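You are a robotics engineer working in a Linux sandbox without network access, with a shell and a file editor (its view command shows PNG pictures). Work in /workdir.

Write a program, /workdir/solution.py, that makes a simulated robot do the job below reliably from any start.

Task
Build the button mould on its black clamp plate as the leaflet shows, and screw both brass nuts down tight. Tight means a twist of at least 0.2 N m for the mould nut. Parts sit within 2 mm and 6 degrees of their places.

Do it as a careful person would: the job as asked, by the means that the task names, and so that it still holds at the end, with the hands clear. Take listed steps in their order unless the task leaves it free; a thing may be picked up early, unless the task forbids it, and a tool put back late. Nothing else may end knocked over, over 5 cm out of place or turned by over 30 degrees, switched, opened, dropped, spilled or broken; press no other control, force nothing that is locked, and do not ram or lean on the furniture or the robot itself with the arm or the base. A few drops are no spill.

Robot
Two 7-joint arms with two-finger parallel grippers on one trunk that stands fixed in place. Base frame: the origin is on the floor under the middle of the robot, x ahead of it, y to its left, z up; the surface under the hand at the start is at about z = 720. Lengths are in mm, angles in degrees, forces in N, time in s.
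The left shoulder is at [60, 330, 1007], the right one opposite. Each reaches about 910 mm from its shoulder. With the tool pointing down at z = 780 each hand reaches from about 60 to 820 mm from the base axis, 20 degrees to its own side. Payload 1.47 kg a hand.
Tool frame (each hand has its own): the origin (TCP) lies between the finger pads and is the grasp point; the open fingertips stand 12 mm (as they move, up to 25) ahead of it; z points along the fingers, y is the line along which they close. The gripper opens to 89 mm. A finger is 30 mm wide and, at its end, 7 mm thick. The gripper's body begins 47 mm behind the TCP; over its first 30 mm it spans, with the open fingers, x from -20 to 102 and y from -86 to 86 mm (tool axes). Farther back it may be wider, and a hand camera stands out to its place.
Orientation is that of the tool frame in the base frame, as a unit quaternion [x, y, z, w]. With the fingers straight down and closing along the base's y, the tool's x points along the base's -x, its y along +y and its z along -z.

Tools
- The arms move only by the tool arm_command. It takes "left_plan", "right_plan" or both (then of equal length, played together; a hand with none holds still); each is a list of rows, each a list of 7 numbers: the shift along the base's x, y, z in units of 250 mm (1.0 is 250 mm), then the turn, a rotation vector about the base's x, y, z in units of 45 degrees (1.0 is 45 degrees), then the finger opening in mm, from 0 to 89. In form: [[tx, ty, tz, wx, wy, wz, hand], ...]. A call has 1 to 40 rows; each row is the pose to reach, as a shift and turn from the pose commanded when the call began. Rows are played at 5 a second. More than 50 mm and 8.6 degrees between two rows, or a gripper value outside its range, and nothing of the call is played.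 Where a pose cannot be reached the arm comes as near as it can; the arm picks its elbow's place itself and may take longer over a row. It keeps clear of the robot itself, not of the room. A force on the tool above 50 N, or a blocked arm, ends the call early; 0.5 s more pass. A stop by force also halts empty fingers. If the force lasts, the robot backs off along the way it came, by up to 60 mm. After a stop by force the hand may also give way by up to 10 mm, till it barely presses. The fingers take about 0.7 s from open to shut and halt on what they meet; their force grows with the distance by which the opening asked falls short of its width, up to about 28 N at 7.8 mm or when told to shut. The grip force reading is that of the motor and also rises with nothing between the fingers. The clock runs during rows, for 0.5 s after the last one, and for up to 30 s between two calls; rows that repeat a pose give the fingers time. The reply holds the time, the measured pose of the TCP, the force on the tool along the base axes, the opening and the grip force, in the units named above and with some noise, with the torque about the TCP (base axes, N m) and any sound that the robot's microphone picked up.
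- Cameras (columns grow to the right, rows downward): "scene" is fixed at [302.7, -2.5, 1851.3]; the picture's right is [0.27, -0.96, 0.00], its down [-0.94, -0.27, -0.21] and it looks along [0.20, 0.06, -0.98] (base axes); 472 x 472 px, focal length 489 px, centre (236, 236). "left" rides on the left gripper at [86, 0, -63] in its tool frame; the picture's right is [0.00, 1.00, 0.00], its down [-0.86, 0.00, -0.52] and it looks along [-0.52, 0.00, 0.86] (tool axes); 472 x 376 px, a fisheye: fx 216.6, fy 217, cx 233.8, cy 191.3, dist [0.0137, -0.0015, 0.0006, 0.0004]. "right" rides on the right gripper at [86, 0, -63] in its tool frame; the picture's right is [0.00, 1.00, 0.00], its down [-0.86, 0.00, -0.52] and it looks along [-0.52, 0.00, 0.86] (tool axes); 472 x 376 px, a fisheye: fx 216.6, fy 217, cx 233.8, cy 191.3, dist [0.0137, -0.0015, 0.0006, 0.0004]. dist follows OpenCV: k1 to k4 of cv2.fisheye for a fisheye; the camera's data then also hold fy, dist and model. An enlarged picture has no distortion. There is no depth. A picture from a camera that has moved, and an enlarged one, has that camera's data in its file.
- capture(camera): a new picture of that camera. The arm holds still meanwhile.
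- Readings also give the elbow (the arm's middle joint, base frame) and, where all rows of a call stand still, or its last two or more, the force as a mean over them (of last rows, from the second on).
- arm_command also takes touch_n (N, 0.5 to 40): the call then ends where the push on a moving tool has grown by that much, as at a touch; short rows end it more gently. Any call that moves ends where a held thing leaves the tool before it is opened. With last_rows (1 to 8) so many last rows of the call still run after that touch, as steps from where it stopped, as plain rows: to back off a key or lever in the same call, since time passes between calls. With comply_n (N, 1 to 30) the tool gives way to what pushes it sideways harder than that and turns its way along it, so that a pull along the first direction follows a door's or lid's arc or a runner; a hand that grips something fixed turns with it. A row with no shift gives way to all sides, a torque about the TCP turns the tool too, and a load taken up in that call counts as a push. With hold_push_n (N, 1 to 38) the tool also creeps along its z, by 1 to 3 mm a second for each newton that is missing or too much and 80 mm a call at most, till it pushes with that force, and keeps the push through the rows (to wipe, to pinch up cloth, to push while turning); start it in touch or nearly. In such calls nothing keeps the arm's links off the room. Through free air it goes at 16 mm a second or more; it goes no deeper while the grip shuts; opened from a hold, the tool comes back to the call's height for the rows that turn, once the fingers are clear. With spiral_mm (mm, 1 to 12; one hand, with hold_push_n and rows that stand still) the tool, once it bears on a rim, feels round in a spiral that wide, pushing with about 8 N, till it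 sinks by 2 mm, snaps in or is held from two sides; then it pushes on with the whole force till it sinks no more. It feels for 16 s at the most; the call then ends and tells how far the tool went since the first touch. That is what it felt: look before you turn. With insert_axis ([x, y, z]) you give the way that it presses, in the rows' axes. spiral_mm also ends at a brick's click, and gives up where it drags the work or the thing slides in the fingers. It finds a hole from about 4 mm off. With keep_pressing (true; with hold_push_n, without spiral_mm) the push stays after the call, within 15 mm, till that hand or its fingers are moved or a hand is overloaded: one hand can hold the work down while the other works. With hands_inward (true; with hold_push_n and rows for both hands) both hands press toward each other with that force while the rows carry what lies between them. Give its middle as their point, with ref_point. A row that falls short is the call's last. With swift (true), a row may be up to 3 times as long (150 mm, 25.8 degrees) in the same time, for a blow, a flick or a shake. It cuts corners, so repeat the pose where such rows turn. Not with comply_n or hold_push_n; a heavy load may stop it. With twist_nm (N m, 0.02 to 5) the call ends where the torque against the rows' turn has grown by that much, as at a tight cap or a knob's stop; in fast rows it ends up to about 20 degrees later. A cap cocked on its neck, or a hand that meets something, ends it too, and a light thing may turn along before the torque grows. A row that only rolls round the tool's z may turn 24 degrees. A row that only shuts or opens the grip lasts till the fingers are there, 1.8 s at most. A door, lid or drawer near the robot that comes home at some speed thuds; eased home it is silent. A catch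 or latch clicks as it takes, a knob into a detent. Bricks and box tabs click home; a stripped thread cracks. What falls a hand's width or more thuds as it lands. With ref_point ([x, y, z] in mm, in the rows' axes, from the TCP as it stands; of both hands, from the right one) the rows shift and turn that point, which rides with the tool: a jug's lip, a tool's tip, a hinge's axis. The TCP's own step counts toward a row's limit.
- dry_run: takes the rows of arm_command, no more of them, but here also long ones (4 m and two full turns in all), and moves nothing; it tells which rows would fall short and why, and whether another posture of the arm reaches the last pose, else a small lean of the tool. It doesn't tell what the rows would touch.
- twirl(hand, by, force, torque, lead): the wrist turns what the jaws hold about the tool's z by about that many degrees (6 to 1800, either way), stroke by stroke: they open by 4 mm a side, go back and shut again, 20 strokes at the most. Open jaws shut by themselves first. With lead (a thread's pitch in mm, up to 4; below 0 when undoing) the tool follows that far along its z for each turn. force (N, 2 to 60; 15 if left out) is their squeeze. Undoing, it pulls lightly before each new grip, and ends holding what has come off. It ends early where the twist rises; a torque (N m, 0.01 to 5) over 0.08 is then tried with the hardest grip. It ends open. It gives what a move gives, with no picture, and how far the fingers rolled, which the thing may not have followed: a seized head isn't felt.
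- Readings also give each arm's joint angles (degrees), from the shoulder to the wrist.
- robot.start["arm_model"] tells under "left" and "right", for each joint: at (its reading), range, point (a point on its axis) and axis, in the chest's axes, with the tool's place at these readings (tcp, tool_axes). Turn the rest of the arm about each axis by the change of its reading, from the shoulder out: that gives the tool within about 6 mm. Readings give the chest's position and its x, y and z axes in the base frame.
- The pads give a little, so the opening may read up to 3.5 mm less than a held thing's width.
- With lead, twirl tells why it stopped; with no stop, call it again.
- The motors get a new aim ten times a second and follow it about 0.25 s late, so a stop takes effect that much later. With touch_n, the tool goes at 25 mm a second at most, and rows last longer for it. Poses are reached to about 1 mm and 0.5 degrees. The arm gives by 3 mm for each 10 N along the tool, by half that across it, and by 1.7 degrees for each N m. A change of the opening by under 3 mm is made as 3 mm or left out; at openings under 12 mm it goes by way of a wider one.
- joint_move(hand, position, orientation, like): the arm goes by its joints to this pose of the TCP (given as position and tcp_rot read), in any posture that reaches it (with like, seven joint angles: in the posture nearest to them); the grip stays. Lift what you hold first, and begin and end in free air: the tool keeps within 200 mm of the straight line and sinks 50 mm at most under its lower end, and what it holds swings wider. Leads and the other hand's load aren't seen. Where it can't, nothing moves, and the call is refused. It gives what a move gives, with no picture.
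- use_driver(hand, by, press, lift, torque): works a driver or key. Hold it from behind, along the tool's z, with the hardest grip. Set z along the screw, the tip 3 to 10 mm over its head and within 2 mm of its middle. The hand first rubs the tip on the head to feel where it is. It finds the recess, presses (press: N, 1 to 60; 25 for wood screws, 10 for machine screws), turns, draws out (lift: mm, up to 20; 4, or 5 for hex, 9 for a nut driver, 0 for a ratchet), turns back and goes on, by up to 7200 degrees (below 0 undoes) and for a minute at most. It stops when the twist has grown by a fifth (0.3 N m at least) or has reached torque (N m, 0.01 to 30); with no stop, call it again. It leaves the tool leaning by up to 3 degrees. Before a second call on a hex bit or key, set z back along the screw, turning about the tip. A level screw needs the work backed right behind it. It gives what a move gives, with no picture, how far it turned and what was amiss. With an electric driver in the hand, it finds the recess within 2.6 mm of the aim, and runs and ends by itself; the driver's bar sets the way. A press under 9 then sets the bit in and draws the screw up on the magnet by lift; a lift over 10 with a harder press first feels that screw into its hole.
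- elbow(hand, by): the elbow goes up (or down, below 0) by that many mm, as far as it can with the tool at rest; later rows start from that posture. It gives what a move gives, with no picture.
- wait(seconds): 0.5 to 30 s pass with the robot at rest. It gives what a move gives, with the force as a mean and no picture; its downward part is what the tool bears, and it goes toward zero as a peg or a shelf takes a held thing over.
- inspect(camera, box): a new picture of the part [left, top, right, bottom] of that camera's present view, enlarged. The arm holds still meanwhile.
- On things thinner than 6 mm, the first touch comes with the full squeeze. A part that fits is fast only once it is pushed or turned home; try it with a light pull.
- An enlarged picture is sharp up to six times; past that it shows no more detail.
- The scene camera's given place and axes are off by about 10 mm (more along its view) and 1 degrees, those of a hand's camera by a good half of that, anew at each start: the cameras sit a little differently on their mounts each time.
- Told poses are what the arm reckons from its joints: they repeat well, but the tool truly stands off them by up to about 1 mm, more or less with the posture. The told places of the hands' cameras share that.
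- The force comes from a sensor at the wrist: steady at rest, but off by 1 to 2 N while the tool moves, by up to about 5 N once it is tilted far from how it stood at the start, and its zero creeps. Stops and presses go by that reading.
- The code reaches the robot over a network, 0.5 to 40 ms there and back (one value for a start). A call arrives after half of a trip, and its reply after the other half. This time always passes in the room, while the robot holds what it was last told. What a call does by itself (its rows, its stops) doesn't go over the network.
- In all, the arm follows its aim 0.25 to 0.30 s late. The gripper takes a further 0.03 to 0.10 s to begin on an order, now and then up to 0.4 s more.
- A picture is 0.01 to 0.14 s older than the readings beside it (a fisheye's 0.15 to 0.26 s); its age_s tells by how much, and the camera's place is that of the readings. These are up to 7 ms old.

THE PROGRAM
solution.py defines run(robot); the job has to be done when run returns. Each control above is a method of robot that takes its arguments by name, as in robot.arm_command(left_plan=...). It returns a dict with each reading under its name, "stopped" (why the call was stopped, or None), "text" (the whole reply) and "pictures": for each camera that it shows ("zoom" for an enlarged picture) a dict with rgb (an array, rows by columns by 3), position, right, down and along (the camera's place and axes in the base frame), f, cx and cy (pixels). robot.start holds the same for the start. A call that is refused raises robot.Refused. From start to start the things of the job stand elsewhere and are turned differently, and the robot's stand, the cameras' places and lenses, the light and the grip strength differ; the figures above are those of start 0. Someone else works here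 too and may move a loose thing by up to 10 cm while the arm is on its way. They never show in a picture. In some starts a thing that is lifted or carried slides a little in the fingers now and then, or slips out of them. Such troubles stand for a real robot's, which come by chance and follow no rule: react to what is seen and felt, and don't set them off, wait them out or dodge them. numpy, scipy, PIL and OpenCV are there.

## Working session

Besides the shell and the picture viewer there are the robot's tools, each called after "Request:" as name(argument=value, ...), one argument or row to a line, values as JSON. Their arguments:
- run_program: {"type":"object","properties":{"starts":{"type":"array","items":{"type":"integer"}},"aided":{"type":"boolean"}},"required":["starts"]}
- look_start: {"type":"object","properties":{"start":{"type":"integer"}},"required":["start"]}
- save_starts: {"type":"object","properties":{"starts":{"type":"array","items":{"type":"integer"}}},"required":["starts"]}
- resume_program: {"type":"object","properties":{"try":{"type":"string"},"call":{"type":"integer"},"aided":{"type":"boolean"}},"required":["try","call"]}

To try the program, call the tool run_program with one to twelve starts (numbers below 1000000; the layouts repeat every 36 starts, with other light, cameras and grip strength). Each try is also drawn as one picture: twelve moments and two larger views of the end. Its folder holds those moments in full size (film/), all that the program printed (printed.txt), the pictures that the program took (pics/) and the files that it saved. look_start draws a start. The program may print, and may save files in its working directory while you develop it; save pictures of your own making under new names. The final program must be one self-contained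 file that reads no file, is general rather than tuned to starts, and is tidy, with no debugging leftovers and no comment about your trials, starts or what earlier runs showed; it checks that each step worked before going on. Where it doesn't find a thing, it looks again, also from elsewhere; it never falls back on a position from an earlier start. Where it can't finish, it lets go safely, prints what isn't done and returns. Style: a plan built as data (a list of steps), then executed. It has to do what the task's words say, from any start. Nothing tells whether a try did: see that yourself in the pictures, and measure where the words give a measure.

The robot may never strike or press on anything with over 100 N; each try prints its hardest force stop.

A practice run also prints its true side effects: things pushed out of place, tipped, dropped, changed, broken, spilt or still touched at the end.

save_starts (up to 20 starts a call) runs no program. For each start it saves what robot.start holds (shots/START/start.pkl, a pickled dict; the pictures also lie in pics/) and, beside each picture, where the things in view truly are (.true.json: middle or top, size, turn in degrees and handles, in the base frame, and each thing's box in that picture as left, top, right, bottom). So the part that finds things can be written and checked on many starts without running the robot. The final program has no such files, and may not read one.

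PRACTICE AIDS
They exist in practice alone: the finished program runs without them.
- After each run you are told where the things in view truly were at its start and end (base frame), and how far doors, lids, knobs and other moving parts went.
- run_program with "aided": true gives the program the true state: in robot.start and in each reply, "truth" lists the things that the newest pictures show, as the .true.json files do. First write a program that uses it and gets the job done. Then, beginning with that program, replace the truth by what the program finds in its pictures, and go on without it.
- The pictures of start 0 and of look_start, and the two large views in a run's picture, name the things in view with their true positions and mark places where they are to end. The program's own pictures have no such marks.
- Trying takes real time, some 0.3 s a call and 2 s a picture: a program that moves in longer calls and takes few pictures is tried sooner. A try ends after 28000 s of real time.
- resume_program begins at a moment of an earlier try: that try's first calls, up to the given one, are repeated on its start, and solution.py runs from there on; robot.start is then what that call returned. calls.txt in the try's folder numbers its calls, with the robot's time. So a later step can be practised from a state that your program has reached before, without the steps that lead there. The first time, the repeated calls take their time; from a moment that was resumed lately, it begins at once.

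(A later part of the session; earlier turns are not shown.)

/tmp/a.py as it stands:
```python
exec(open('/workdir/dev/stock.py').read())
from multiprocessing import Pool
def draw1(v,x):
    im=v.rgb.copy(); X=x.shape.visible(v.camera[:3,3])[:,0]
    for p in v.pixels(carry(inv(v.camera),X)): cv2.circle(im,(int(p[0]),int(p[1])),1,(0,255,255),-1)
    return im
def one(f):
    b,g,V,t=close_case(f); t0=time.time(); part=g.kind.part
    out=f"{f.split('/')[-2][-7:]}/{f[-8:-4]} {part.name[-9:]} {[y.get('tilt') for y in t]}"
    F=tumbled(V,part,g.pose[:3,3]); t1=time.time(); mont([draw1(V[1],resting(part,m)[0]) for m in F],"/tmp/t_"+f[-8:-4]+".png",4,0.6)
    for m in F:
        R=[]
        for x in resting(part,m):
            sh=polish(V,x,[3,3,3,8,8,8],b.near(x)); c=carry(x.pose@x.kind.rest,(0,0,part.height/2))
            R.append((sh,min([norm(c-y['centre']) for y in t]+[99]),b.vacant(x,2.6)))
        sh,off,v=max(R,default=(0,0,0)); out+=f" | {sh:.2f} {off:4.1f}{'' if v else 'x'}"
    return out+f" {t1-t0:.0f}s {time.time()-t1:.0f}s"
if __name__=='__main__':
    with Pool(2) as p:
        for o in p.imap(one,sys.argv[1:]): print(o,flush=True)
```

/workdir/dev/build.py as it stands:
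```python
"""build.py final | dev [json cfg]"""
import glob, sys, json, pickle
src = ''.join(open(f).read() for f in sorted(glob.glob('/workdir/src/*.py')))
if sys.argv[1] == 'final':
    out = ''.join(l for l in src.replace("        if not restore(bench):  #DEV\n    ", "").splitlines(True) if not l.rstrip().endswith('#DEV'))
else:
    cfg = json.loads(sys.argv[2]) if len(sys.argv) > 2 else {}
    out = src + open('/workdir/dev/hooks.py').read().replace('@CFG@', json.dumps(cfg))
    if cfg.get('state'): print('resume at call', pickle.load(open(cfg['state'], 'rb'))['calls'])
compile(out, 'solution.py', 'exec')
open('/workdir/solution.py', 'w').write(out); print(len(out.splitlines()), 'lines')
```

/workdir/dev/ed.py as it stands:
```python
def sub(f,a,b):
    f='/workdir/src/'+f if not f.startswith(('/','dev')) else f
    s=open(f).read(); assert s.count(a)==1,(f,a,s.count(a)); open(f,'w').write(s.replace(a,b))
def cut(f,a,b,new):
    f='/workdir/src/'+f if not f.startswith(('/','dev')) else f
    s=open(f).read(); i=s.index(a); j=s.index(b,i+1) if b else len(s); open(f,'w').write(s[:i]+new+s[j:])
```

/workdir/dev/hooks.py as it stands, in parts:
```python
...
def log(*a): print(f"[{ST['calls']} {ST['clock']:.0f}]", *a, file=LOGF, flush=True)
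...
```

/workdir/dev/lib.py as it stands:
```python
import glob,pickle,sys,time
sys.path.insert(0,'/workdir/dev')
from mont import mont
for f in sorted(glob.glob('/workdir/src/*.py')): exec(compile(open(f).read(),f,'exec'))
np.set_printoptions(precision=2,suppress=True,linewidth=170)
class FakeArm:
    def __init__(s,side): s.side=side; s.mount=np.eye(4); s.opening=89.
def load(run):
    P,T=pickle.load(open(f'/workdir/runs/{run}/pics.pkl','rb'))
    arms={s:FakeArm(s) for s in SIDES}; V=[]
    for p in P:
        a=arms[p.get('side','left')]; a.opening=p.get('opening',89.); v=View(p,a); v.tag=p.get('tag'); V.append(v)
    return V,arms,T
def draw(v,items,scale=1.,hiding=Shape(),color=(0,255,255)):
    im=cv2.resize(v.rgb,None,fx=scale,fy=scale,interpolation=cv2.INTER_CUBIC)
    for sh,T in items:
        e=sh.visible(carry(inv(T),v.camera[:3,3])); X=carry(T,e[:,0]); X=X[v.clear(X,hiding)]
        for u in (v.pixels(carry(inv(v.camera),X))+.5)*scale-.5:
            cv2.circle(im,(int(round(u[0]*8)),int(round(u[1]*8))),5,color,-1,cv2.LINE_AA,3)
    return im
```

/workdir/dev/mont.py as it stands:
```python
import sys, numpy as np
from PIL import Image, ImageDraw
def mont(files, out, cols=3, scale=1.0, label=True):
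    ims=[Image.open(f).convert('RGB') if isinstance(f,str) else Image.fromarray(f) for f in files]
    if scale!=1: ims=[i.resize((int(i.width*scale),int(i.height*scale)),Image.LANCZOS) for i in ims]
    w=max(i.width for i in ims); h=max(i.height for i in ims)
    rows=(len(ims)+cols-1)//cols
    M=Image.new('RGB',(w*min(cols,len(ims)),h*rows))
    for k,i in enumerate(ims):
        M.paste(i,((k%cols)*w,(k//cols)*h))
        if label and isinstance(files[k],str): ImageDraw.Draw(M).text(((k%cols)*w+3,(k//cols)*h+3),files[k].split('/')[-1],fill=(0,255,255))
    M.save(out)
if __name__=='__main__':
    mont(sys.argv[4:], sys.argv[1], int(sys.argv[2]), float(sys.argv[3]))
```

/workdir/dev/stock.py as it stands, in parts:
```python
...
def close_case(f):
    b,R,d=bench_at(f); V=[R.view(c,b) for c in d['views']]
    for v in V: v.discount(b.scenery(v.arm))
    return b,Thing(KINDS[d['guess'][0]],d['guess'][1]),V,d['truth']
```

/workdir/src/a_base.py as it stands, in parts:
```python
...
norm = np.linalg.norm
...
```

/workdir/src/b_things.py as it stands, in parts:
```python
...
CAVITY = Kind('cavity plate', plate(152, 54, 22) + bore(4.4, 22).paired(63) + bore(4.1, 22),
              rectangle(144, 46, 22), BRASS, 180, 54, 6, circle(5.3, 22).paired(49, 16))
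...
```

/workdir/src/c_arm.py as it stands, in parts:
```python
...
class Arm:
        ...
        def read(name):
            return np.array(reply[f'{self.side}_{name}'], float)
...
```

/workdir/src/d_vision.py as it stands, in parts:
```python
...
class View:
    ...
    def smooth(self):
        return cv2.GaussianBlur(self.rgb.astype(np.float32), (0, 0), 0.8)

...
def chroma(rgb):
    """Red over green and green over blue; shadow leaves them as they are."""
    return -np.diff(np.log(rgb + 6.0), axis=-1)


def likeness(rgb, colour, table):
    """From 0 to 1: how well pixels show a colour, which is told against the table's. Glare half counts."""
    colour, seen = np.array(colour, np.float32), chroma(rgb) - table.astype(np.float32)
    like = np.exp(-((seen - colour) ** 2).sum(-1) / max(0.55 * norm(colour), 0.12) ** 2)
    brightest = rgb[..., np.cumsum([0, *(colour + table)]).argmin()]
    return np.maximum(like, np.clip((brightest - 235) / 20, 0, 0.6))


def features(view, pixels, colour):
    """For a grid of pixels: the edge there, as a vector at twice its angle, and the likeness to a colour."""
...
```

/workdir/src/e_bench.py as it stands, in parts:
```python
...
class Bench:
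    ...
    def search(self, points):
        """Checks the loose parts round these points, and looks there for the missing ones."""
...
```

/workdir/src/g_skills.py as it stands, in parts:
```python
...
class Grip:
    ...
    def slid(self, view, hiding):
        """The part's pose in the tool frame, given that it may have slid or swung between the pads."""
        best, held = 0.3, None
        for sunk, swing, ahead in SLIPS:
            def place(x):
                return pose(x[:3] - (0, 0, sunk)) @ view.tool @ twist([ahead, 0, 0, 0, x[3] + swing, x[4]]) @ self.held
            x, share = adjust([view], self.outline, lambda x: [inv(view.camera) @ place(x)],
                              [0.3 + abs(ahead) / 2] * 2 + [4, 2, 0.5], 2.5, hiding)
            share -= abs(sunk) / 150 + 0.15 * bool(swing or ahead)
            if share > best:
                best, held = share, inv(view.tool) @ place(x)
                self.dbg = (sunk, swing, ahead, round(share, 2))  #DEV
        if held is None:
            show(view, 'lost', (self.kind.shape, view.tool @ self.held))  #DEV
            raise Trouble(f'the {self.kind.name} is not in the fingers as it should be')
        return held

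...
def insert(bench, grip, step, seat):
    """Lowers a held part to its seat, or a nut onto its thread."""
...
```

```bash
cd /workdir; python - <<'E'
import glob,re
import numpy as np
n=0
for f in sorted(glob.glob('/workdir/runs/0[23]*/log.txt')):
    L=open(f).read().split('\n'); cur=None
    for i,l in enumerate(L):
        m=re.search(r'\] STEP (\w+ \w+)',l)
        if m: cur=m[1]
        if ' lowered ' in l:
            v=np.array(re.search(r'lowered \[(.*)\]',l)[1].split(),float); n+=1
            if cur!='mould nut' and (np.hypot(*v[:2])>3.5 or abs(v[2])>2.5 or np.hypot(*v[3:5])>4): print(f.split('/')[-2],cur,v[:5],'|',L[i-1].split('] ',1)[1][:150])
print(n)
E
```

```text
022_start2 return spring [ 0.76 -0.43  3.71  0.04 -0.72] |   SLID [ 0.46  0.1   3.37  0.   -0.84  0.  ] (-4, 0, 0, 0.73) 14.0 truth [-0.66 -0.14 -3.7 ] tilt 0
022_start2 return spring [ 3.98  0.54  1.96  0.07 -7.96] |   SLID [ 3.96 -0.    1.3   0.03 -7.77  0.01] (0, 7, 0, 0.51) 14.0 truth [-3.08  0.35 -1.47] tilt 0
022_start4 ejector pin [ 0.55  0.23 -3.25 -0.03  1.44] |   SLID [-2.46  0.26 -2.21  0.14  1.94 -0.22] (0, 0, 0, 1.0) 6.1 truth [ 0.55 -0.58  3.52] tilt 3
022_start4 return spring [-0.06  1.05  3.82  0.1  -0.44] |   SLID [ 0.28  0.01  4.1  -0.   -0.53  0.  ] (-4, 0, 0, 0.55) 13.6 truth [ 0.24 -0.15 -3.83] tilt 0
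022_start4 return spring [ 0.21  0.78  3.75  0.26 -0.52] |   SLID [ 0.29  0.03  4.22 -0.   -0.57  0.  ] (-4, 0, 0, 0.48) 13.6 truth [ 0.04 -0.14 -3.75] tilt 0
022_start4 guide pillar [-0.5  -0.56  5.86  0.04  0.78] |   SLID [-0.51  0.04  5.82 -0.    0.6  -0.01] (-4, 0, 0, 0.4) 9.6 truth [ 0.39 -0.08 -5.85] tilt 1
022_start4 guide pillar [-0.68 -0.26  5.81  0.05  0.53] |   SLID [-0.5   0.03  6.04 -0.    0.62 -0.01] (-4, 0, 0, 0.4) 9.6 truth [ 1.1   0.39 -5.8 ] tilt 1
022_start4 guide pillar [-0.7  -1.02  5.65 -0.08  0.78] |   SLID [-0.53  0.01  6.03 -0.    0.62 -0.01] (-4, 0, 0, 0.4) 9.6 truth [ 1.09  0.3  -5.63] tilt 1
022_start4 guide pillar [ 6.68  0.38  2.37  0.02 -6.99] |   SLID [ 5.5  -0.02  2.17 -0.01 -6.51 -0.  ] (0, 7, 0, 0.93) 9.9 truth [-4.12 -0.76 -1.75] tilt 1
022_start4 guide pillar [ 4.02  0.2   1.83 -0.02 -1.34] |   in hand [-0.38 -0.05  0.47  0.    0.49 -0.02] (0, 0, 0, 1.0) 9.9 truth [-3.86  0.03 -1.74] tilt 6
022_start5 guide pillar [-0.76 -0.76  6.61  0.01  0.5 ] |   SLID [-0.42  0.02  4.94  0.    0.56 -0.01] (-4, 0, 0, 0.43) 9.9 truth [-0.53  0.71 -5.6 ] tilt 0
022_start5 guide pillar [-0.87 -0.61  4.77 -0.08  0.74] |   SLID [-0.44  0.03  4.41  0.    0.55 -0.01] (-4, 0, 0, 0.38) 9.9 truth [ 0.87  0.94 -4.75] tilt 1
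022_start5 guide pillar [-0.59 -0.6   4.67 -0.04  0.65] |   SLID [-0.42  0.02  4.41  0.    0.54 -0.01] (-4, 0, 0, 0.41) 9.9 truth [ 0.73  0.68 -4.65] tilt 0
024_start10 core insert [-6.57 -0.22 -3.32 -0.33  5.62] |   SLID [-4.17  0.01 -1.68 -0.02  6.58 -0.01] (0, -7, 0, 0.93) 17.2 truth [5.3  0.08 4.91] tilt 4
024_start10 core insert [ 0.59 -0.27  3.33 -0.13  2.03] |   SLID [ 1.17  0.01  2.47 -0.01  2.09 -0.  ] (0, 0, 3, 0.71) 17.2 truth [2.63 0.02 4.77] tilt 10
024_start10 core insert [-5.47  1.   -4.05 -1.5   5.31] |   SLID [-4.62  0.12 -2.   -0.    7.29 -0.01] (0, -7, 0, 0.93) 17.2 truth [ 4.77 -0.22  5.56] tilt 5
024_start11 core insert [ 3.29 -0.14  4.52  0.2  -0.97] |   SLID [ 3.03  0.03  3.24 -0.   -1.18 -0.  ] (0, 0, 0, 1.0) 17.1 truth [-4.2  -0.67 -4.45] tilt 1
024_start11 core insert [ 2.69 -0.29  2.91 -0.18 -1.2 ] |   SLID [ 3.    0.09  2.55  0.   -1.25 -0.  ] (0, 0, 0, 1.0) 17.5 truth [-3.17 -0.11 -2.84] tilt 0
024_start11 core insert [ 3.41 -0.65  2.89 -0.12 -1.25] |   SLID [ 2.92  0.1   2.44 -0.01 -1.21  0.  ] (0, 0, 0, 0.96) 17.5 truth [-3.17  0.27 -2.82] tilt 0
024_start6 riser block [-0.28  0.67  2.52  0.36 -0.37] |   in hand [ 0.09 -0.01  0.64  0.03 -0.17 -0.14] (0, 0, 0, 1.0) 53.9 truth [-0.22 -0.29 -2.51] tilt 0
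024_start9 core insert [ 3.35 -0.19  3.97 -0.01 -1.44] |   SLID [ 2.66  0.18  2.14  0.   -1.34  0.  ] (0, 0, 0, 0.97) 17.1 truth [-4.71 -0.07 -3.85] tilt 0
024_start9 core insert [ 7.16  0.33  6.22  0.1  -7.03] |   SLID [ 5.74  0.18  4.36  0.01 -6.87  0.  ] (0, 7, 0, 0.93) 17.1 truth [-7.48 -0.42 -5.27] tilt 2
025_start6 ejector pin [ 6.19  0.57 -0.44  0.05 -2.16] |   SLID [ 0.99  0.07 -0.75  0.02 -0.77 -0.04] (0, 0, 0, 0.76) 5.9 truth [-1.79 -1.04  0.79] tilt 4
026_start6 ejector pin [ 6.35  0.92 -0.74  0.18 -1.85] |   SLID [ 0.54  0.01 -3.03  0.02 -0.49 -0.03] (4, 0, 0, 0.95) 5.9 truth [-2.12 -1.53  1.07] tilt 5
026_start6 return spring [ 0.28 -0.19 -2.84 -0.01  0.06] |   hidden
027_start5 ejector pin [ 0.13  0.19 -3.78  0.2   0.11] |   SLID [-0.24  0.05 -2.87 -0.    0.19  0.  ] (4, 0, 0, 0.95) 6.1 truth [-0.04  0.79  4.03] tilt 1
029_start10 ejector pin [ 0.05  0.49 -3.54  0.    0.22] |   in hand [-0.26 -0.    0.02  0.    0.22  0.  ] (0, 0, 0, 1.0) 6.0 truth [ 0.04 -0.08 -0.21] tilt 0
029_start10 ejector pin [ 0.18 -0.1  -3.34  0.03  0.12] |   in hand [-0.02 -0.02  0.02 -0.    0.02  0.  ] (0, 0, 0, 0.97) 6.0 truth [0.89 0.41 0.59] tilt 0
029_start10 ejector pin [ 0.39  0.31 -2.89 -0.   -0.29] |   in hand [ 0.34 -0.05  0.07 -0.   -0.3   0.  ] (0, 0, 0, 0.98) 6.0 truth [ 0.08 -0.32  0.14] tilt 0
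029_start14 ejector pin [ 2.72 -3.31  3.87 -0.13 -0.41] |   SLID [-1.11  0.08  2.12  0.01  0.95 -0.06] (0, 0, 0, 0.98) 5.9 truth [1.67 0.86 0.36] tilt 0
029_start14 ejector pin [-1.64 -5.33  3.33 -0.24 -0.03] |   SLID [-1.46 -0.03  1.53 -0.01  1.27 -0.  ] (0, 0, 0, 1.0) 5.9 truth [2.17 0.51 0.93] tilt 0
029_start14 ejector pin [ 0.88 -0.76  3.53 -0.    1.44] |   SLID [-2.13  0.28  2.3  -0.    1.83 -0.04] (-4, 0, 0, 0.96) 5.9 truth [ 2.31 -0.46  0.78] tilt 2
029_start14 ejector pin [ 0.93 -0.75  3.42  0.09  1.25] |   SLID [-2.33  0.13  2.08  0.    2.11 -0.04] (-4, 0, 0, 0.94) 5.9 truth [ 1.99 -0.37  0.88] tilt 2
029_start14 ejector pin [4.55 3.5  3.92 0.01 1.03] |   SLID [-1.26 -0.11  1.95 -0.    1.08  0.01] (0, 0, 0, 0.98) 5.9 truth [0.8  1.61 0.35] tilt 1
029_start14 ejector pin [-6.59  2.52  4.2  -0.   -0.17] |   SLID [ 0.18  0.07  2.41 -0.   -0.15  0.  ] (-4, 0, 0, 0.97) 5.9 truth [ 1.51 -0.1   0.04] tilt 0
034_start39 ejector pin [ 0.58 -0.14 -3.07  0.03 -0.59] |   in hand [ 0.15 -0.04 -0.01 -0.   -0.13 -0.  ] (0, 0, 0, 0.93) 6.1 truth [-154.26  141.89  -15.68] tilt 0
034_start39 ejector pin [ 0.27  0.69 -3.04  0.05  0.07] |   in hand [ 0.11  0.   -0.02  0.   -0.09  0.  ] (0, 0, 0, 0.97) 6.1 truth [-129.85  165.61  -17.16] tilt 0
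034_start43 ejector pin [ 0.03 -0.45 -3.49 -0.1   0.02] |   in hand [ 0.02 -0.02  0.   -0.   -0.02 -0.  ] (0, 0, 0, 0.97) 5.9 truth [ 0.34 -0.05 -0.26] tilt 0
034_start43 ejector pin [ 0.46  0.1  -3.09  0.1   0.  ] |   in hand [-0.23  0.02  0.01  0.    0.19  0.  ] (0, 0, 0, 0.9) 5.9 truth [-1.75 -0.06 -2.66] tilt 2
036_start42 ejector pin [ 2.82 -0.48  4.11  0.   -1.96] |   SLID [ 2.3   0.11  4.13 -0.   -1.97  0.03] (-4, 0, 0, 0.96) 5.9 truth [-0.34 -0.03 -3.83] tilt 0
036_start42 ejector pin [ 6.34 -0.67  0.06 -0.48 -0.64] |   SLID [-0.41  0.08 -2.01  0.    0.33  0.02] (4, 0, 0, 0.79) 5.9 truth [-2.46  0.27  3.22] tilt 11
036_start42 ejector pin [ 4.88 -0.78 -3.26 -0.26 -0.68] |   SLID [-0.3   0.18 -4.95 -0.    0.2   0.03] (4, 0, 0, 0.85) 5.9 truth [1.26 0.02 7.49] tilt 4
479
```

```bash
cd /workdir; python - <<'E'
import sys; sys.path.insert(0,'/workdir/dev')
from ed import *
sub('g_skills.py',"share -= abs(sunk) / 150 + 0.15 * bool(swing or ahead)","share -= max(sunk / 150, -sunk / 40) + 0.15 * bool(swing or ahead)")
E
python dev/build.py dev '{"drop":["ejector pin","core plate","cavity plate"],"repeat":2,"rows":10,"near":[35,120],"stop":14,"attempts":6}'
```

```text
2023 lines
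```

Request:
run_program(
  starts=[44,49],
  aided=true,
)

```text
start 44: the program ran to its end; ended at 2177 s after 1057 calls; force stops 0; side effects: none; picture: runs/037_start44/film.png
truly, at the start (base frame, mm): ejector plate middle [397.0, 195.0, 725.0], turned 53.0 degrees; retainer plate middle [446.0, 481.0, 725.0], turned -149.0 degrees; core plate middle [649.0, 463.0, 729.0], turned 37.0 degrees; cavity plate middle [605.0, -164.0, 731.0], turned 72.0 degrees; riser block middle [721.0, 244.0, 738.0], turned 117.0 degrees; ejector pin middle [735.0, 182.0, 754.0], turned -90.0 degrees; return spring middle [511.0, -179.0, 728.0], turned -50.0 degrees; core insert middle [528.0, -129.0, 730.0], turned -3.0 degrees; guide pillar middle [688.0, 107.0, 738.0], turned -67.0 degrees; riser block middle [692.0, 338.0, 738.0], turned -162.0 degrees; ejector pin middle [735.0, 134.0, 754.0], turned -90.0 degrees; return spring middle [518.0, 86.0, 728.0], turned -99.0 degrees; core insert middle [798.0, -160.0, 730.0], turned -154.0 degrees; guide pillar middle [692.0, -101.0, 738.0], turned -71.0 degrees; sprue bush middle [695.0, -27.0, 737.0], turned 47.0 degrees; locating ring middle [727.0, -254.0, 725.0], turned -169.0 degrees
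truly, at the end (base frame, mm): retainer plate middle [610.0, 100.0, 749.0], turned 90.0 degrees; core plate middle [610.0, 100.0, 779.0], turned -90.0 degrees; cavity plate middle [592.0, 47.0, 809.0], turned 134.0 degrees; riser block middle [610.0, 37.0, 752.0], turned 90.0 degrees; ejector pin middle [611.0, 117.0, 770.0], turned 28.0 degrees; core insert middle [611.0, 117.0, 790.0], turned -18.0 degrees; guide pillar middle [627.0, 51.0, 792.0], turned -7.0 degrees; riser block middle [610.0, 163.0, 752.0], turned 88.0 degrees; ejector pin middle [610.0, 83.0, 770.0], turned -101.0 degrees; core insert middle [611.0, 83.0, 790.0], turned -78.0 degrees; guide pillar middle [595.0, 149.0, 792.0], turned -70.0 degrees; sprue bush middle [695.0, -27.0, 737.0], turned 47.0 degrees; locating ring middle [727.0, -254.0, 725.0], turned -169.0 degrees; mould nut middle [680.0, 147.0, 727.0], turned 100.0 degrees; mould nut middle [414.0, -122.0, 727.0], turned 40.0 degrees
Trouble with the ejector pin: the left hand did not get there (injected drop).
Trouble with the ejector pin: the left hand did not get there (injected drop).
Trouble with the ejector pin: the left hand did not get there (injected drop).
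Trouble with the ejector pin: the left hand did not get there (injected drop).
Trouble with the core plate: the left hand did not get there (injected drop).
Trouble with the core plate: the left hand did not get there (injected drop).
Trouble with the cavity plate: the right hand did not get there (injected drop).
Trouble with the cavity plate: no cavity plate was found.
Trouble with the cavity plate: no cavity plate was found.
Trouble with the cavity plate: no cavity plate was found.
Trouble with the cavity plate: no cavity plate was found.
Trouble with the cavity plate: no cavity plate was found.
Trouble with the cavity plate: no cavity plate was found.
Giving up: the cavity plate could not be fitted.
Not done: the cavity plate at (0, 0, 68) on the clamp plate.
Not done: the sprue bush at (0, 0, 68) on the clamp plate.
Not done: the locating ring at (0, 0, 90) on the clamp plate.
Not done: the mould nut at (63, 0, 90) on the clamp plate.
Not done: the mould nut at (-63, 0, 90) on the clamp plate.

start 49: the program ran to its end; ended at 1126 s after 527 calls; force stops 0; side effects: none; picture: runs/037_start49/film.png
truly, at the start (base frame, mm): ejector plate middle [444.0, 206.0, 725.0], turned 91.0 degrees; retainer plate middle [611.0, 422.0, 725.0], turned -51.0 degrees; core plate middle [651.0, 261.0, 729.0], turned -75.0 degrees; cavity plate middle [684.0, -107.0, 731.0], turned -21.0 degrees; riser block middle [558.0, 216.0, 738.0], turned -165.0 degrees; ejector pin middle [785.0, 132.0, 754.0], turned -90.0 degrees; return spring middle [529.0, 159.0, 728.0], turned 153.0 degrees; core insert middle [561.0, 25.0, 730.0], turned 130.0 degrees; guide pillar middle [731.0, 54.0, 738.0], turned -131.0 degrees; riser block middle [777.0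, 309.0, 738.0], turned 81.0 degrees; ejector pin middle [785.0, 84.0, 754.0], turned -90.0 degrees; return spring middle [540.0, -202.0, 728.0], turned 9.0 degrees; core insert middle [734.0, -212.0, 730.0], turned -10.0 degrees; guide pillar middle [566.0, -119.0, 738.0], turned -169.0 degrees; sprue bush middle [553.0, 118.0, 737.0], turned -44.0 degrees; locating ring middle [628.0, -255.0, 725.0], turned 84.0 degrees
truly, at the end (base frame, mm): ejector plate middle [660.0, 50.0, 739.0], turned 90.0 degrees; retainer plate middle [611.0, 422.0, 725.0], turned -51.0 degrees; core plate middle [651.0, 261.0, 729.0], turned -75.0 degrees; cavity plate middle [684.0, -107.0, 731.0], turned -21.0 degrees; riser block middle [558.0, 216.0, 738.0], turned -165.0 degrees; ejector pin middle [844.0, 124.0, 724.0], turned 167.0 degrees; return spring middle [529.0, 159.0, 728.0], turned 153.0 degrees; core insert middle [561.0, 25.0, 730.0], turned 130.0 degrees; guide pillar middle [731.0, 54.0, 738.0], turned -131.0 degrees; riser block middle [777.0, 309.0, 738.0], turned 81.0 degrees; ejector pin middle [445.0, -30.0, 750.0], turned -120.0 degrees; return spring middle [540.0, -202.0, 728.0], turned 9.0 degrees; core insert middle [734.0, -212.0, 730.0], turned -10.0 degrees; guide pillar middle [566.0, -119.0, 738.0], turned -169.0 degrees; sprue bush middle [553.0, 118.0, 737.0], turned -44.0 degrees; locating ring middle [628.0, -255.0, 725.0], turned 84.0 degrees
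Trouble with the ejector pin: the left hand did not get there (injected drop).
Trouble with the ejector pin: no hand can get at the fallen ejector pin.
Trouble with the ejector pin: no hand can get at the fallen ejector pin.
Trouble with the ejector pin: no hand can get at the fallen ejector pin.
Trouble with the ejector pin: no hand can get at the fallen ejector pin.
Trouble with the ejector pin: no hand can get at the fallen ejector pin.
Trouble with the ejector pin: no hand can get at the fallen ejector pin.
Giving up: the ejector pin could not be fitted.
Not done: the ejector pin at (17, 0, 20) on the clamp plate.
Not done: the ejector pin at (-17, 0, 20) on the clamp plate.
Not done: the retainer plate at (0, 0, 24) on the clamp plate.
Not done: the return spring at (38, 0, 34) on the clamp plate.
Not done: the return spring at (-38, 0, 34) on the clamp plate.
Not done: the riser block at (63, 0, 14) on the clamp plate.
Not done: the riser block at (-63, 0, 14) on the clamp plate.
Not done: the core plate at (0, 0, 50) on the clamp plate.
Not done: the core insert at (17, 0, 60) on the clamp plate.
Not done: the core insert at (-17, 0, 60) on the clamp plate.
Not done: the guide pillar at (49, 16, 54) on the clamp plate.
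Not done: the guide pillar at (-49, -16, 54) on the clamp plate.
Not done: the cavity plate at (0, 0, 68) on the clamp plate.
Not done: the sprue bush at (0, 0, 68) on the clamp plate.
Not done: the locating ring at (0, 0, 90) on the clamp plate.
Not done: the mould nut at (63, 0, 90) on the clamp plate.
Not done: the mould nut at (-63, 0, 90) on the clamp plate.
```

```bash
cd /workdir; python dev/drops.py runs/037_* | cut -c1-700; grep -E "close|rated|check" runs/037_start44/log.txt | awk -F'[][ ]' '$2>600' | cut -c1-230 | head -20; ls runs/037_start44/close* | tail -30 | tr '\n' ' ' | sed 's/runs.037_start44.//g'; ls runs/037_start49/close*| tr '\n' ' ' | sed 's/runs.037_start49.//g'
```

```text
== runs/037_start44
#1@98 DROP[731,135,808] | (pin,735,134,724,90) | DROP[577,130,912] | R:pin False False | true[626,104,749]t93 | (Fpin,626,103,744,-82) | SHIFT | true[446,30,724]t93 | LIFT
#2@220 DROP[732,137,808] | (pin,735,134,724,90) | DROP[730,133,842] | (pin,735,134,724,90)
#8@412 DROP[610,159,869] | true[676,205,742]t170 | (Fplate,676,204,733,117),(nut,680,147,720,0) | SHIFT | true[460,76,729]t180 | LIFT | true[475,-59,796]t90 | LIFT | DROP[610,100,869] | true[613,131,820]t25 | (plate,612,135,812,-89)
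#13@668 DROP[611,53,872] | true[592,47,809]t38 | T:no cavity plate was fo+++++ | GIVING
== runs/037_start49
#1@97 DROP[777,134,912] | R:pin False False | true[840,120,724]t93 | (Fpin,841,119,720,70) | DRAG | true[840,120,724]t93 | (Fpin,841,119,720,70) | DRAG | true[841,120,724]t93 | (Fpin,841,119,720,70) | DRAG | true[841,120,724]t93 | (Fpin,841,120,720,71) | DRAG | true[841,121,724]t93 | (Fpin,841,120,720,70) | DRAG | true[841,121,724]t93 | (Fpin,841,120,720,72) | DRAG | true[842,123,724]t93 | (Fpin,843,122,720,70) | DRAG | true[843,123,724]t93 | (Fpin,843,122,720,71) | SHIFT | T:no hand can get at  | true[843,123,724]t93 | (Fpin,843,123,720,71) | T:no hand can get at  | (Fpin,843,123,720,71) | T:no hand can get at  | (Fpin,843,123,720,70) | T:no hand can get at  | (Fpin,843,122,720,70) | DRAG |
[623 1228]   check 0.0 [ 0.32 -0.62  0.44 -0.36 -0.22 -0.  ] 0.94
[623 1228] checkpoint 11 real 1165 cpu 377
[645 1266]   check 0 [ 0.7   0.31 -0.06 -0.15 -0.05  0.  ] 0.95
[645 1266] checkpoint 12 real 1196 cpu 381
[668 1308]   check 0 [ 0.54 -0.27 -0.24  0.2  -0.11  0.  ] 1.0
[668 1308] checkpoint 13 real 1230 cpu 385
[686 1339]   check 0 [ 0.2   2.35 -1.17  0.19 -0.74  0.11] 0.54
[686 1339]   check 4 [-0.19  2.44  0.18 -0.    0.29  0.03] 0.51
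[686 1339]   check 8 [ 0.12  0.01  9.72 -0.32 -0.89 -0.  ] 0.31
[686 1339]   check 12 [ 0.08 -0.26 11.63 -0.01 -0.87 -0.05] 0.31
[686 1339]   check 16 [ 0.01 -1.76 18.11  0.75 -0.92  0.16] 0.38
[686 1339]   check 20 [-0.5  -2.03 19.68  0.8   0.33  0.39] 0.39
[686 1339]   check 24 [-1.08 -1.91 21.49  0.23  1.92  0.07] 0.38
[686 1339]   check 28 [-0.22 -0.45 27.64  0.49 -0.69  0.39] 0.34
[686 1339]   check 32 [-0.29  0.19 31.66  0.23 -0.77  0.49] 0.33
[686 1339]   check 36 [-0.98  0.59 34.13  0.24  1.    0.23] 0.33
[693 1347]   rated [('fallen cavity plate', 0.27, 0.48, 613, 37, 788, -137), ('fallen cavity plate', 0.14, 0.58, 594, 57, 788, 133), ('fallen cavity plate', 0.14, 0.58, 608, 41, 788, 132), ('fallen cavity plate', 0.37, 0.35, 611, 
[699 1384]    close fallen cavity plate 0.09 0.24 [596.  43. 807.] 151 true [([592.0, 47.0, 809.0], 38)]
[705 1420]    close fallen cavity plate 0.1 0.12 [613.  43. 815.] 90 true [([592.0, 47.0, 809.0], 38)]
[746 1472]   rated [('fallen cavity plate', 0.4, 0.22, 524, 100, 720, -138), ('fallen cavity plate', 0.4, 0.22, 524, 100, 720, 42), ('fallen cavity plate', 0.34, 0.21, 533, 109, 720, 47), ('fallen cavity plate', 0.34, 0.21, 533, 1
close_0124.pkl close_0152.pkl close_0247.pkl close_0275.pkl close_0441.pkl close_0447.pkl close_0544.pkl close_0550.pkl close_0556.pkl close_0699.pkl close_0705.pkl close_0798.pkl close_0804.pkl close_0857.pkl close_0863.pkl close_0869.pkl close_0875.pkl close_0923.pkl close_0975.pkl close_0982.pkl close_0988.pkl close_0994.pkl close_1044.pkl close_1050.pkl close_1056.pkl close_0126.pkl close_0144.pkl close_0162.pkl close_0180.pkl close_0198.pkl close_0216.pkl close_0234.pkl close_0252.pkl close_0282.pkl close_0289.pkl close_0296.pkl close_0344.pkl close_0395.pkl close_0445.pkl close_0496.pkl close_0514.pkl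 close_0526.pkl 
```

```bash
cd /workdir; cat > /tmp/b.py <<'E'
exec(open('/workdir/dev/stock.py').read())
ims=[]
for f in ['037_start44/close_0699','037_start44/close_0556','037_start49/close_0126']:
    b,g,V,t=close_case(f'/workdir/runs/{f}.pkl'); ims+=[v.rgb for v in V]
mont(ims,'/tmp/m.png',3,0.8)
E
python /tmp/b.py; grep -E "DRAG|dragged|CHOICE" runs/037_start49/log.txt | head -12 | cut -c1-150;  grep -E "close|rated" runs/037_start44/log.txt | awk -F'[][ ]' '$2>720' | cut -c1-150
```

```text
[126 204] CHOICE inf inf inf
[126 204] DRAG fallen ejector pin left [840.79 118.85 720.    70.33] to [817.34 205.74  70.33] 3.9
[130 246]     dragged [ 0.78 -1.68 -7.74] [-0.5 -1.4  4. ]
[144 265] CHOICE inf inf inf
[144 265] DRAG fallen ejector pin left [840.89 119.24 720.    70.21] to [817.84 206.24  70.21] 3.7
[148 297]     dragged [ 1.41 -2.09 -7.74] [-0.3 -1.6  4.1]
[162 318] CHOICE inf inf inf
[162 318] DRAG fallen ejector pin left [840.98 119.34 720.    70.31] to [817.89 206.33  70.31] 3.9
[166 352]     dragged [ 1.14 -1.67 -7.54] [-0.9 -1.8  4.5]
[180 372] CHOICE inf inf inf
[180 372] DRAG fallen ejector pin left [841.14 119.93 720.    70.69] to [818.05 206.92  70.69] 3.8
[184 401]     dragged [ 0.99 -2.92 -7.54] [ 0.  -2.3  4.8]
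[746 1472]   rated [('fallen cavity plate', 0.4, 0.22, 524, 100, 720, -138), ('fallen cavity plate', 0.4, 0.22, 524, 100, 720, 42), ('fallen cavity pl
[791 1533]   rated [('fallen cavity plate', 0.14, 0.35, 654, 63, 734, 23), ('fallen cavity plate', 0.14, 0.33, 654, 63, 734, -157), ('fallen cavity pl
[798 1573]    close none cavity plate [644.94  20.21 736.81] true [([592.0, 47.0, 809.0], 38)]
[804 1599]    close fallen cavity plate 0.3 0.2 [735. 146. 811.] 110 true []
[848 1647]   rated [('fallen cavity plate', 0.16, 0.37, 651, 63, 734, 2), ('fallen cavity plate', 0.25, 0.27, 654, 5, 734, 1), ('fallen cavity plate',
[857 1691]    close fallen cavity plate 0.09 0.44 [653.  59. 812.] 93 true [([592.0, 47.0, 809.0], 38)]
[863 1728]    close none cavity plate [653.77   4.9  734.  ] true []
[869 1744]    close none cavity plate [648.09 117.29 734.  ] true []
[875 1768]    close fallen cavity plate 0.14 0.18 [587.   3. 812.] 89 true [([592.0, 47.0, 809.0], 38)]
[916 1821]   rated [('fallen cavity plate', 0.38, 0.22, 524, 100, 720, 42), ('fallen cavity plate', 0.38, 0.21, 524, 100, 720, -138), ('fallen cavity 
[923 1861]    close none cavity plate [676.22 136.78 730.33] true []
[969 1904]   rated [('fallen cavity plate', 0.12, 0.26, 650, -28, 720, 163), ('fallen cavity plate', 0.12, 0.25, 650, -29, 720, -17), ('fallen cavity 
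[975 1942]    close none cavity plate [649.64 -28.49 720.  ] true []
[982 1960]    close none cavity plate [655.64  61.33 734.  ] true [([592.0, 47.0, 809.0], 38)]
[988 1978]    close none cavity plate [645.42  21.   736.72] true [([592.0, 47.0, 809.0], 38)]
[994 2001]    close fallen cavity plate 0.3 0.3 [705. 124. 809.] 69 true []
[1037 2054]   rated [('fallen cavity plate', 0.27, 0.29, 617, 0, 734, -138), ('fallen cavity plate', 0.27, 0.28, 617, 0, 734, 42), ('fallen cavity pla
[1044 2094]    close none cavity plate [636.78  82.34 788.  ] true [([592.0, 47.0, 809.0], 38)]
[1050 2126]    close none cavity plate [650.16 124.93 734.  ] true []
[1056 2144]    close fallen cavity plate 0.24 0.18 [598.   3. 810.] 90 true [([592.0, 47.0, 809.0], 38)]
```

View /tmp/m.png

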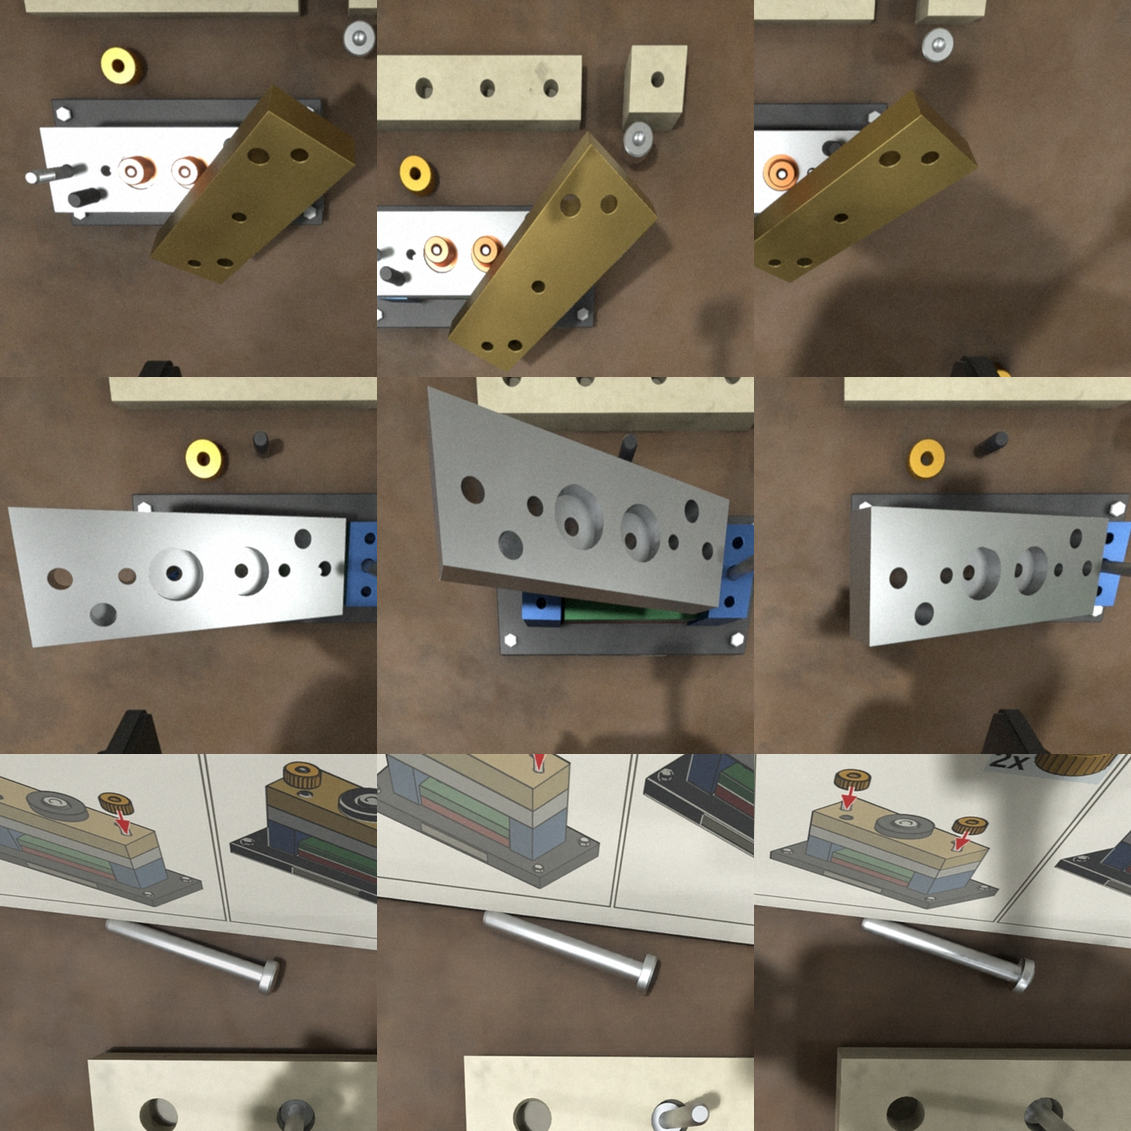

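```bash
cd /workdir; export OMP_NUM_THREADS=1 OPENBLAS_NUM_THREADS=1; python /tmp/a.py runs/037_start44/close_{0699,0705,0556,0550}.pkl; cat > /tmp/b.py <<'E'
exec(open('/workdir/dev/stock.py').read())
b,g,V,t=close_case('/workdir/runs/037_start44/close_0699.pkl')
ims=[]
for v in V:
    L=likeness(v.smooth(),CAVITY.colour,v.arm.table_chroma); ims+= [np.dstack([L*255]*3).astype(np.uint8)]
v=V[1]; F=features(v,np.dstack(np.meshgrid(*map(np.arange, v.size))),CAVITY.colour); ims.append(np.dstack([norm(F[...,:2],axis=2)*255]*3).astype(np.uint8))
mont(ims,'/tmp/l.png',4,0.6)
for p in [(240,280),(280,230),(170,380)]: print(v.rgb[p[1],p[0]], chroma(v.smooth()[p[1],p[0]])-v.arm.table_chroma)
E
python /tmp/b.py; python dev/mont.py /tmp/m.png 1 1 /tmp/t_0699.png /tmp/l.png /tmp/t_0556.png
```

```text
start44/0699 ity plate [38] | 0.89  0.8x | 0.89  0.8x | 0.89  0.8x | 0.89  0.8x 5s 21s
start44/0705 ity plate [38] | 0.88  0.5x | 0.88  0.5x | 0.88  0.5x | 0.88  0.6x 5s 16s
start44/0556 ore plate [25] | 0.54 27.7x | 0.55 28.9x | 0.57 27.2x | 0.57 27.2x 5s 13s
start44/0550 ore plate [25] | 0.47 71.1 | 0.38 82.0x | 0.40 76.5x | 0.38 84.0x 5s 21s
[150 128  74] [-0.01  0.34]
[138 121  68] [-0.03  0.34]
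[145 125  72] [-0.03  0.33]
```

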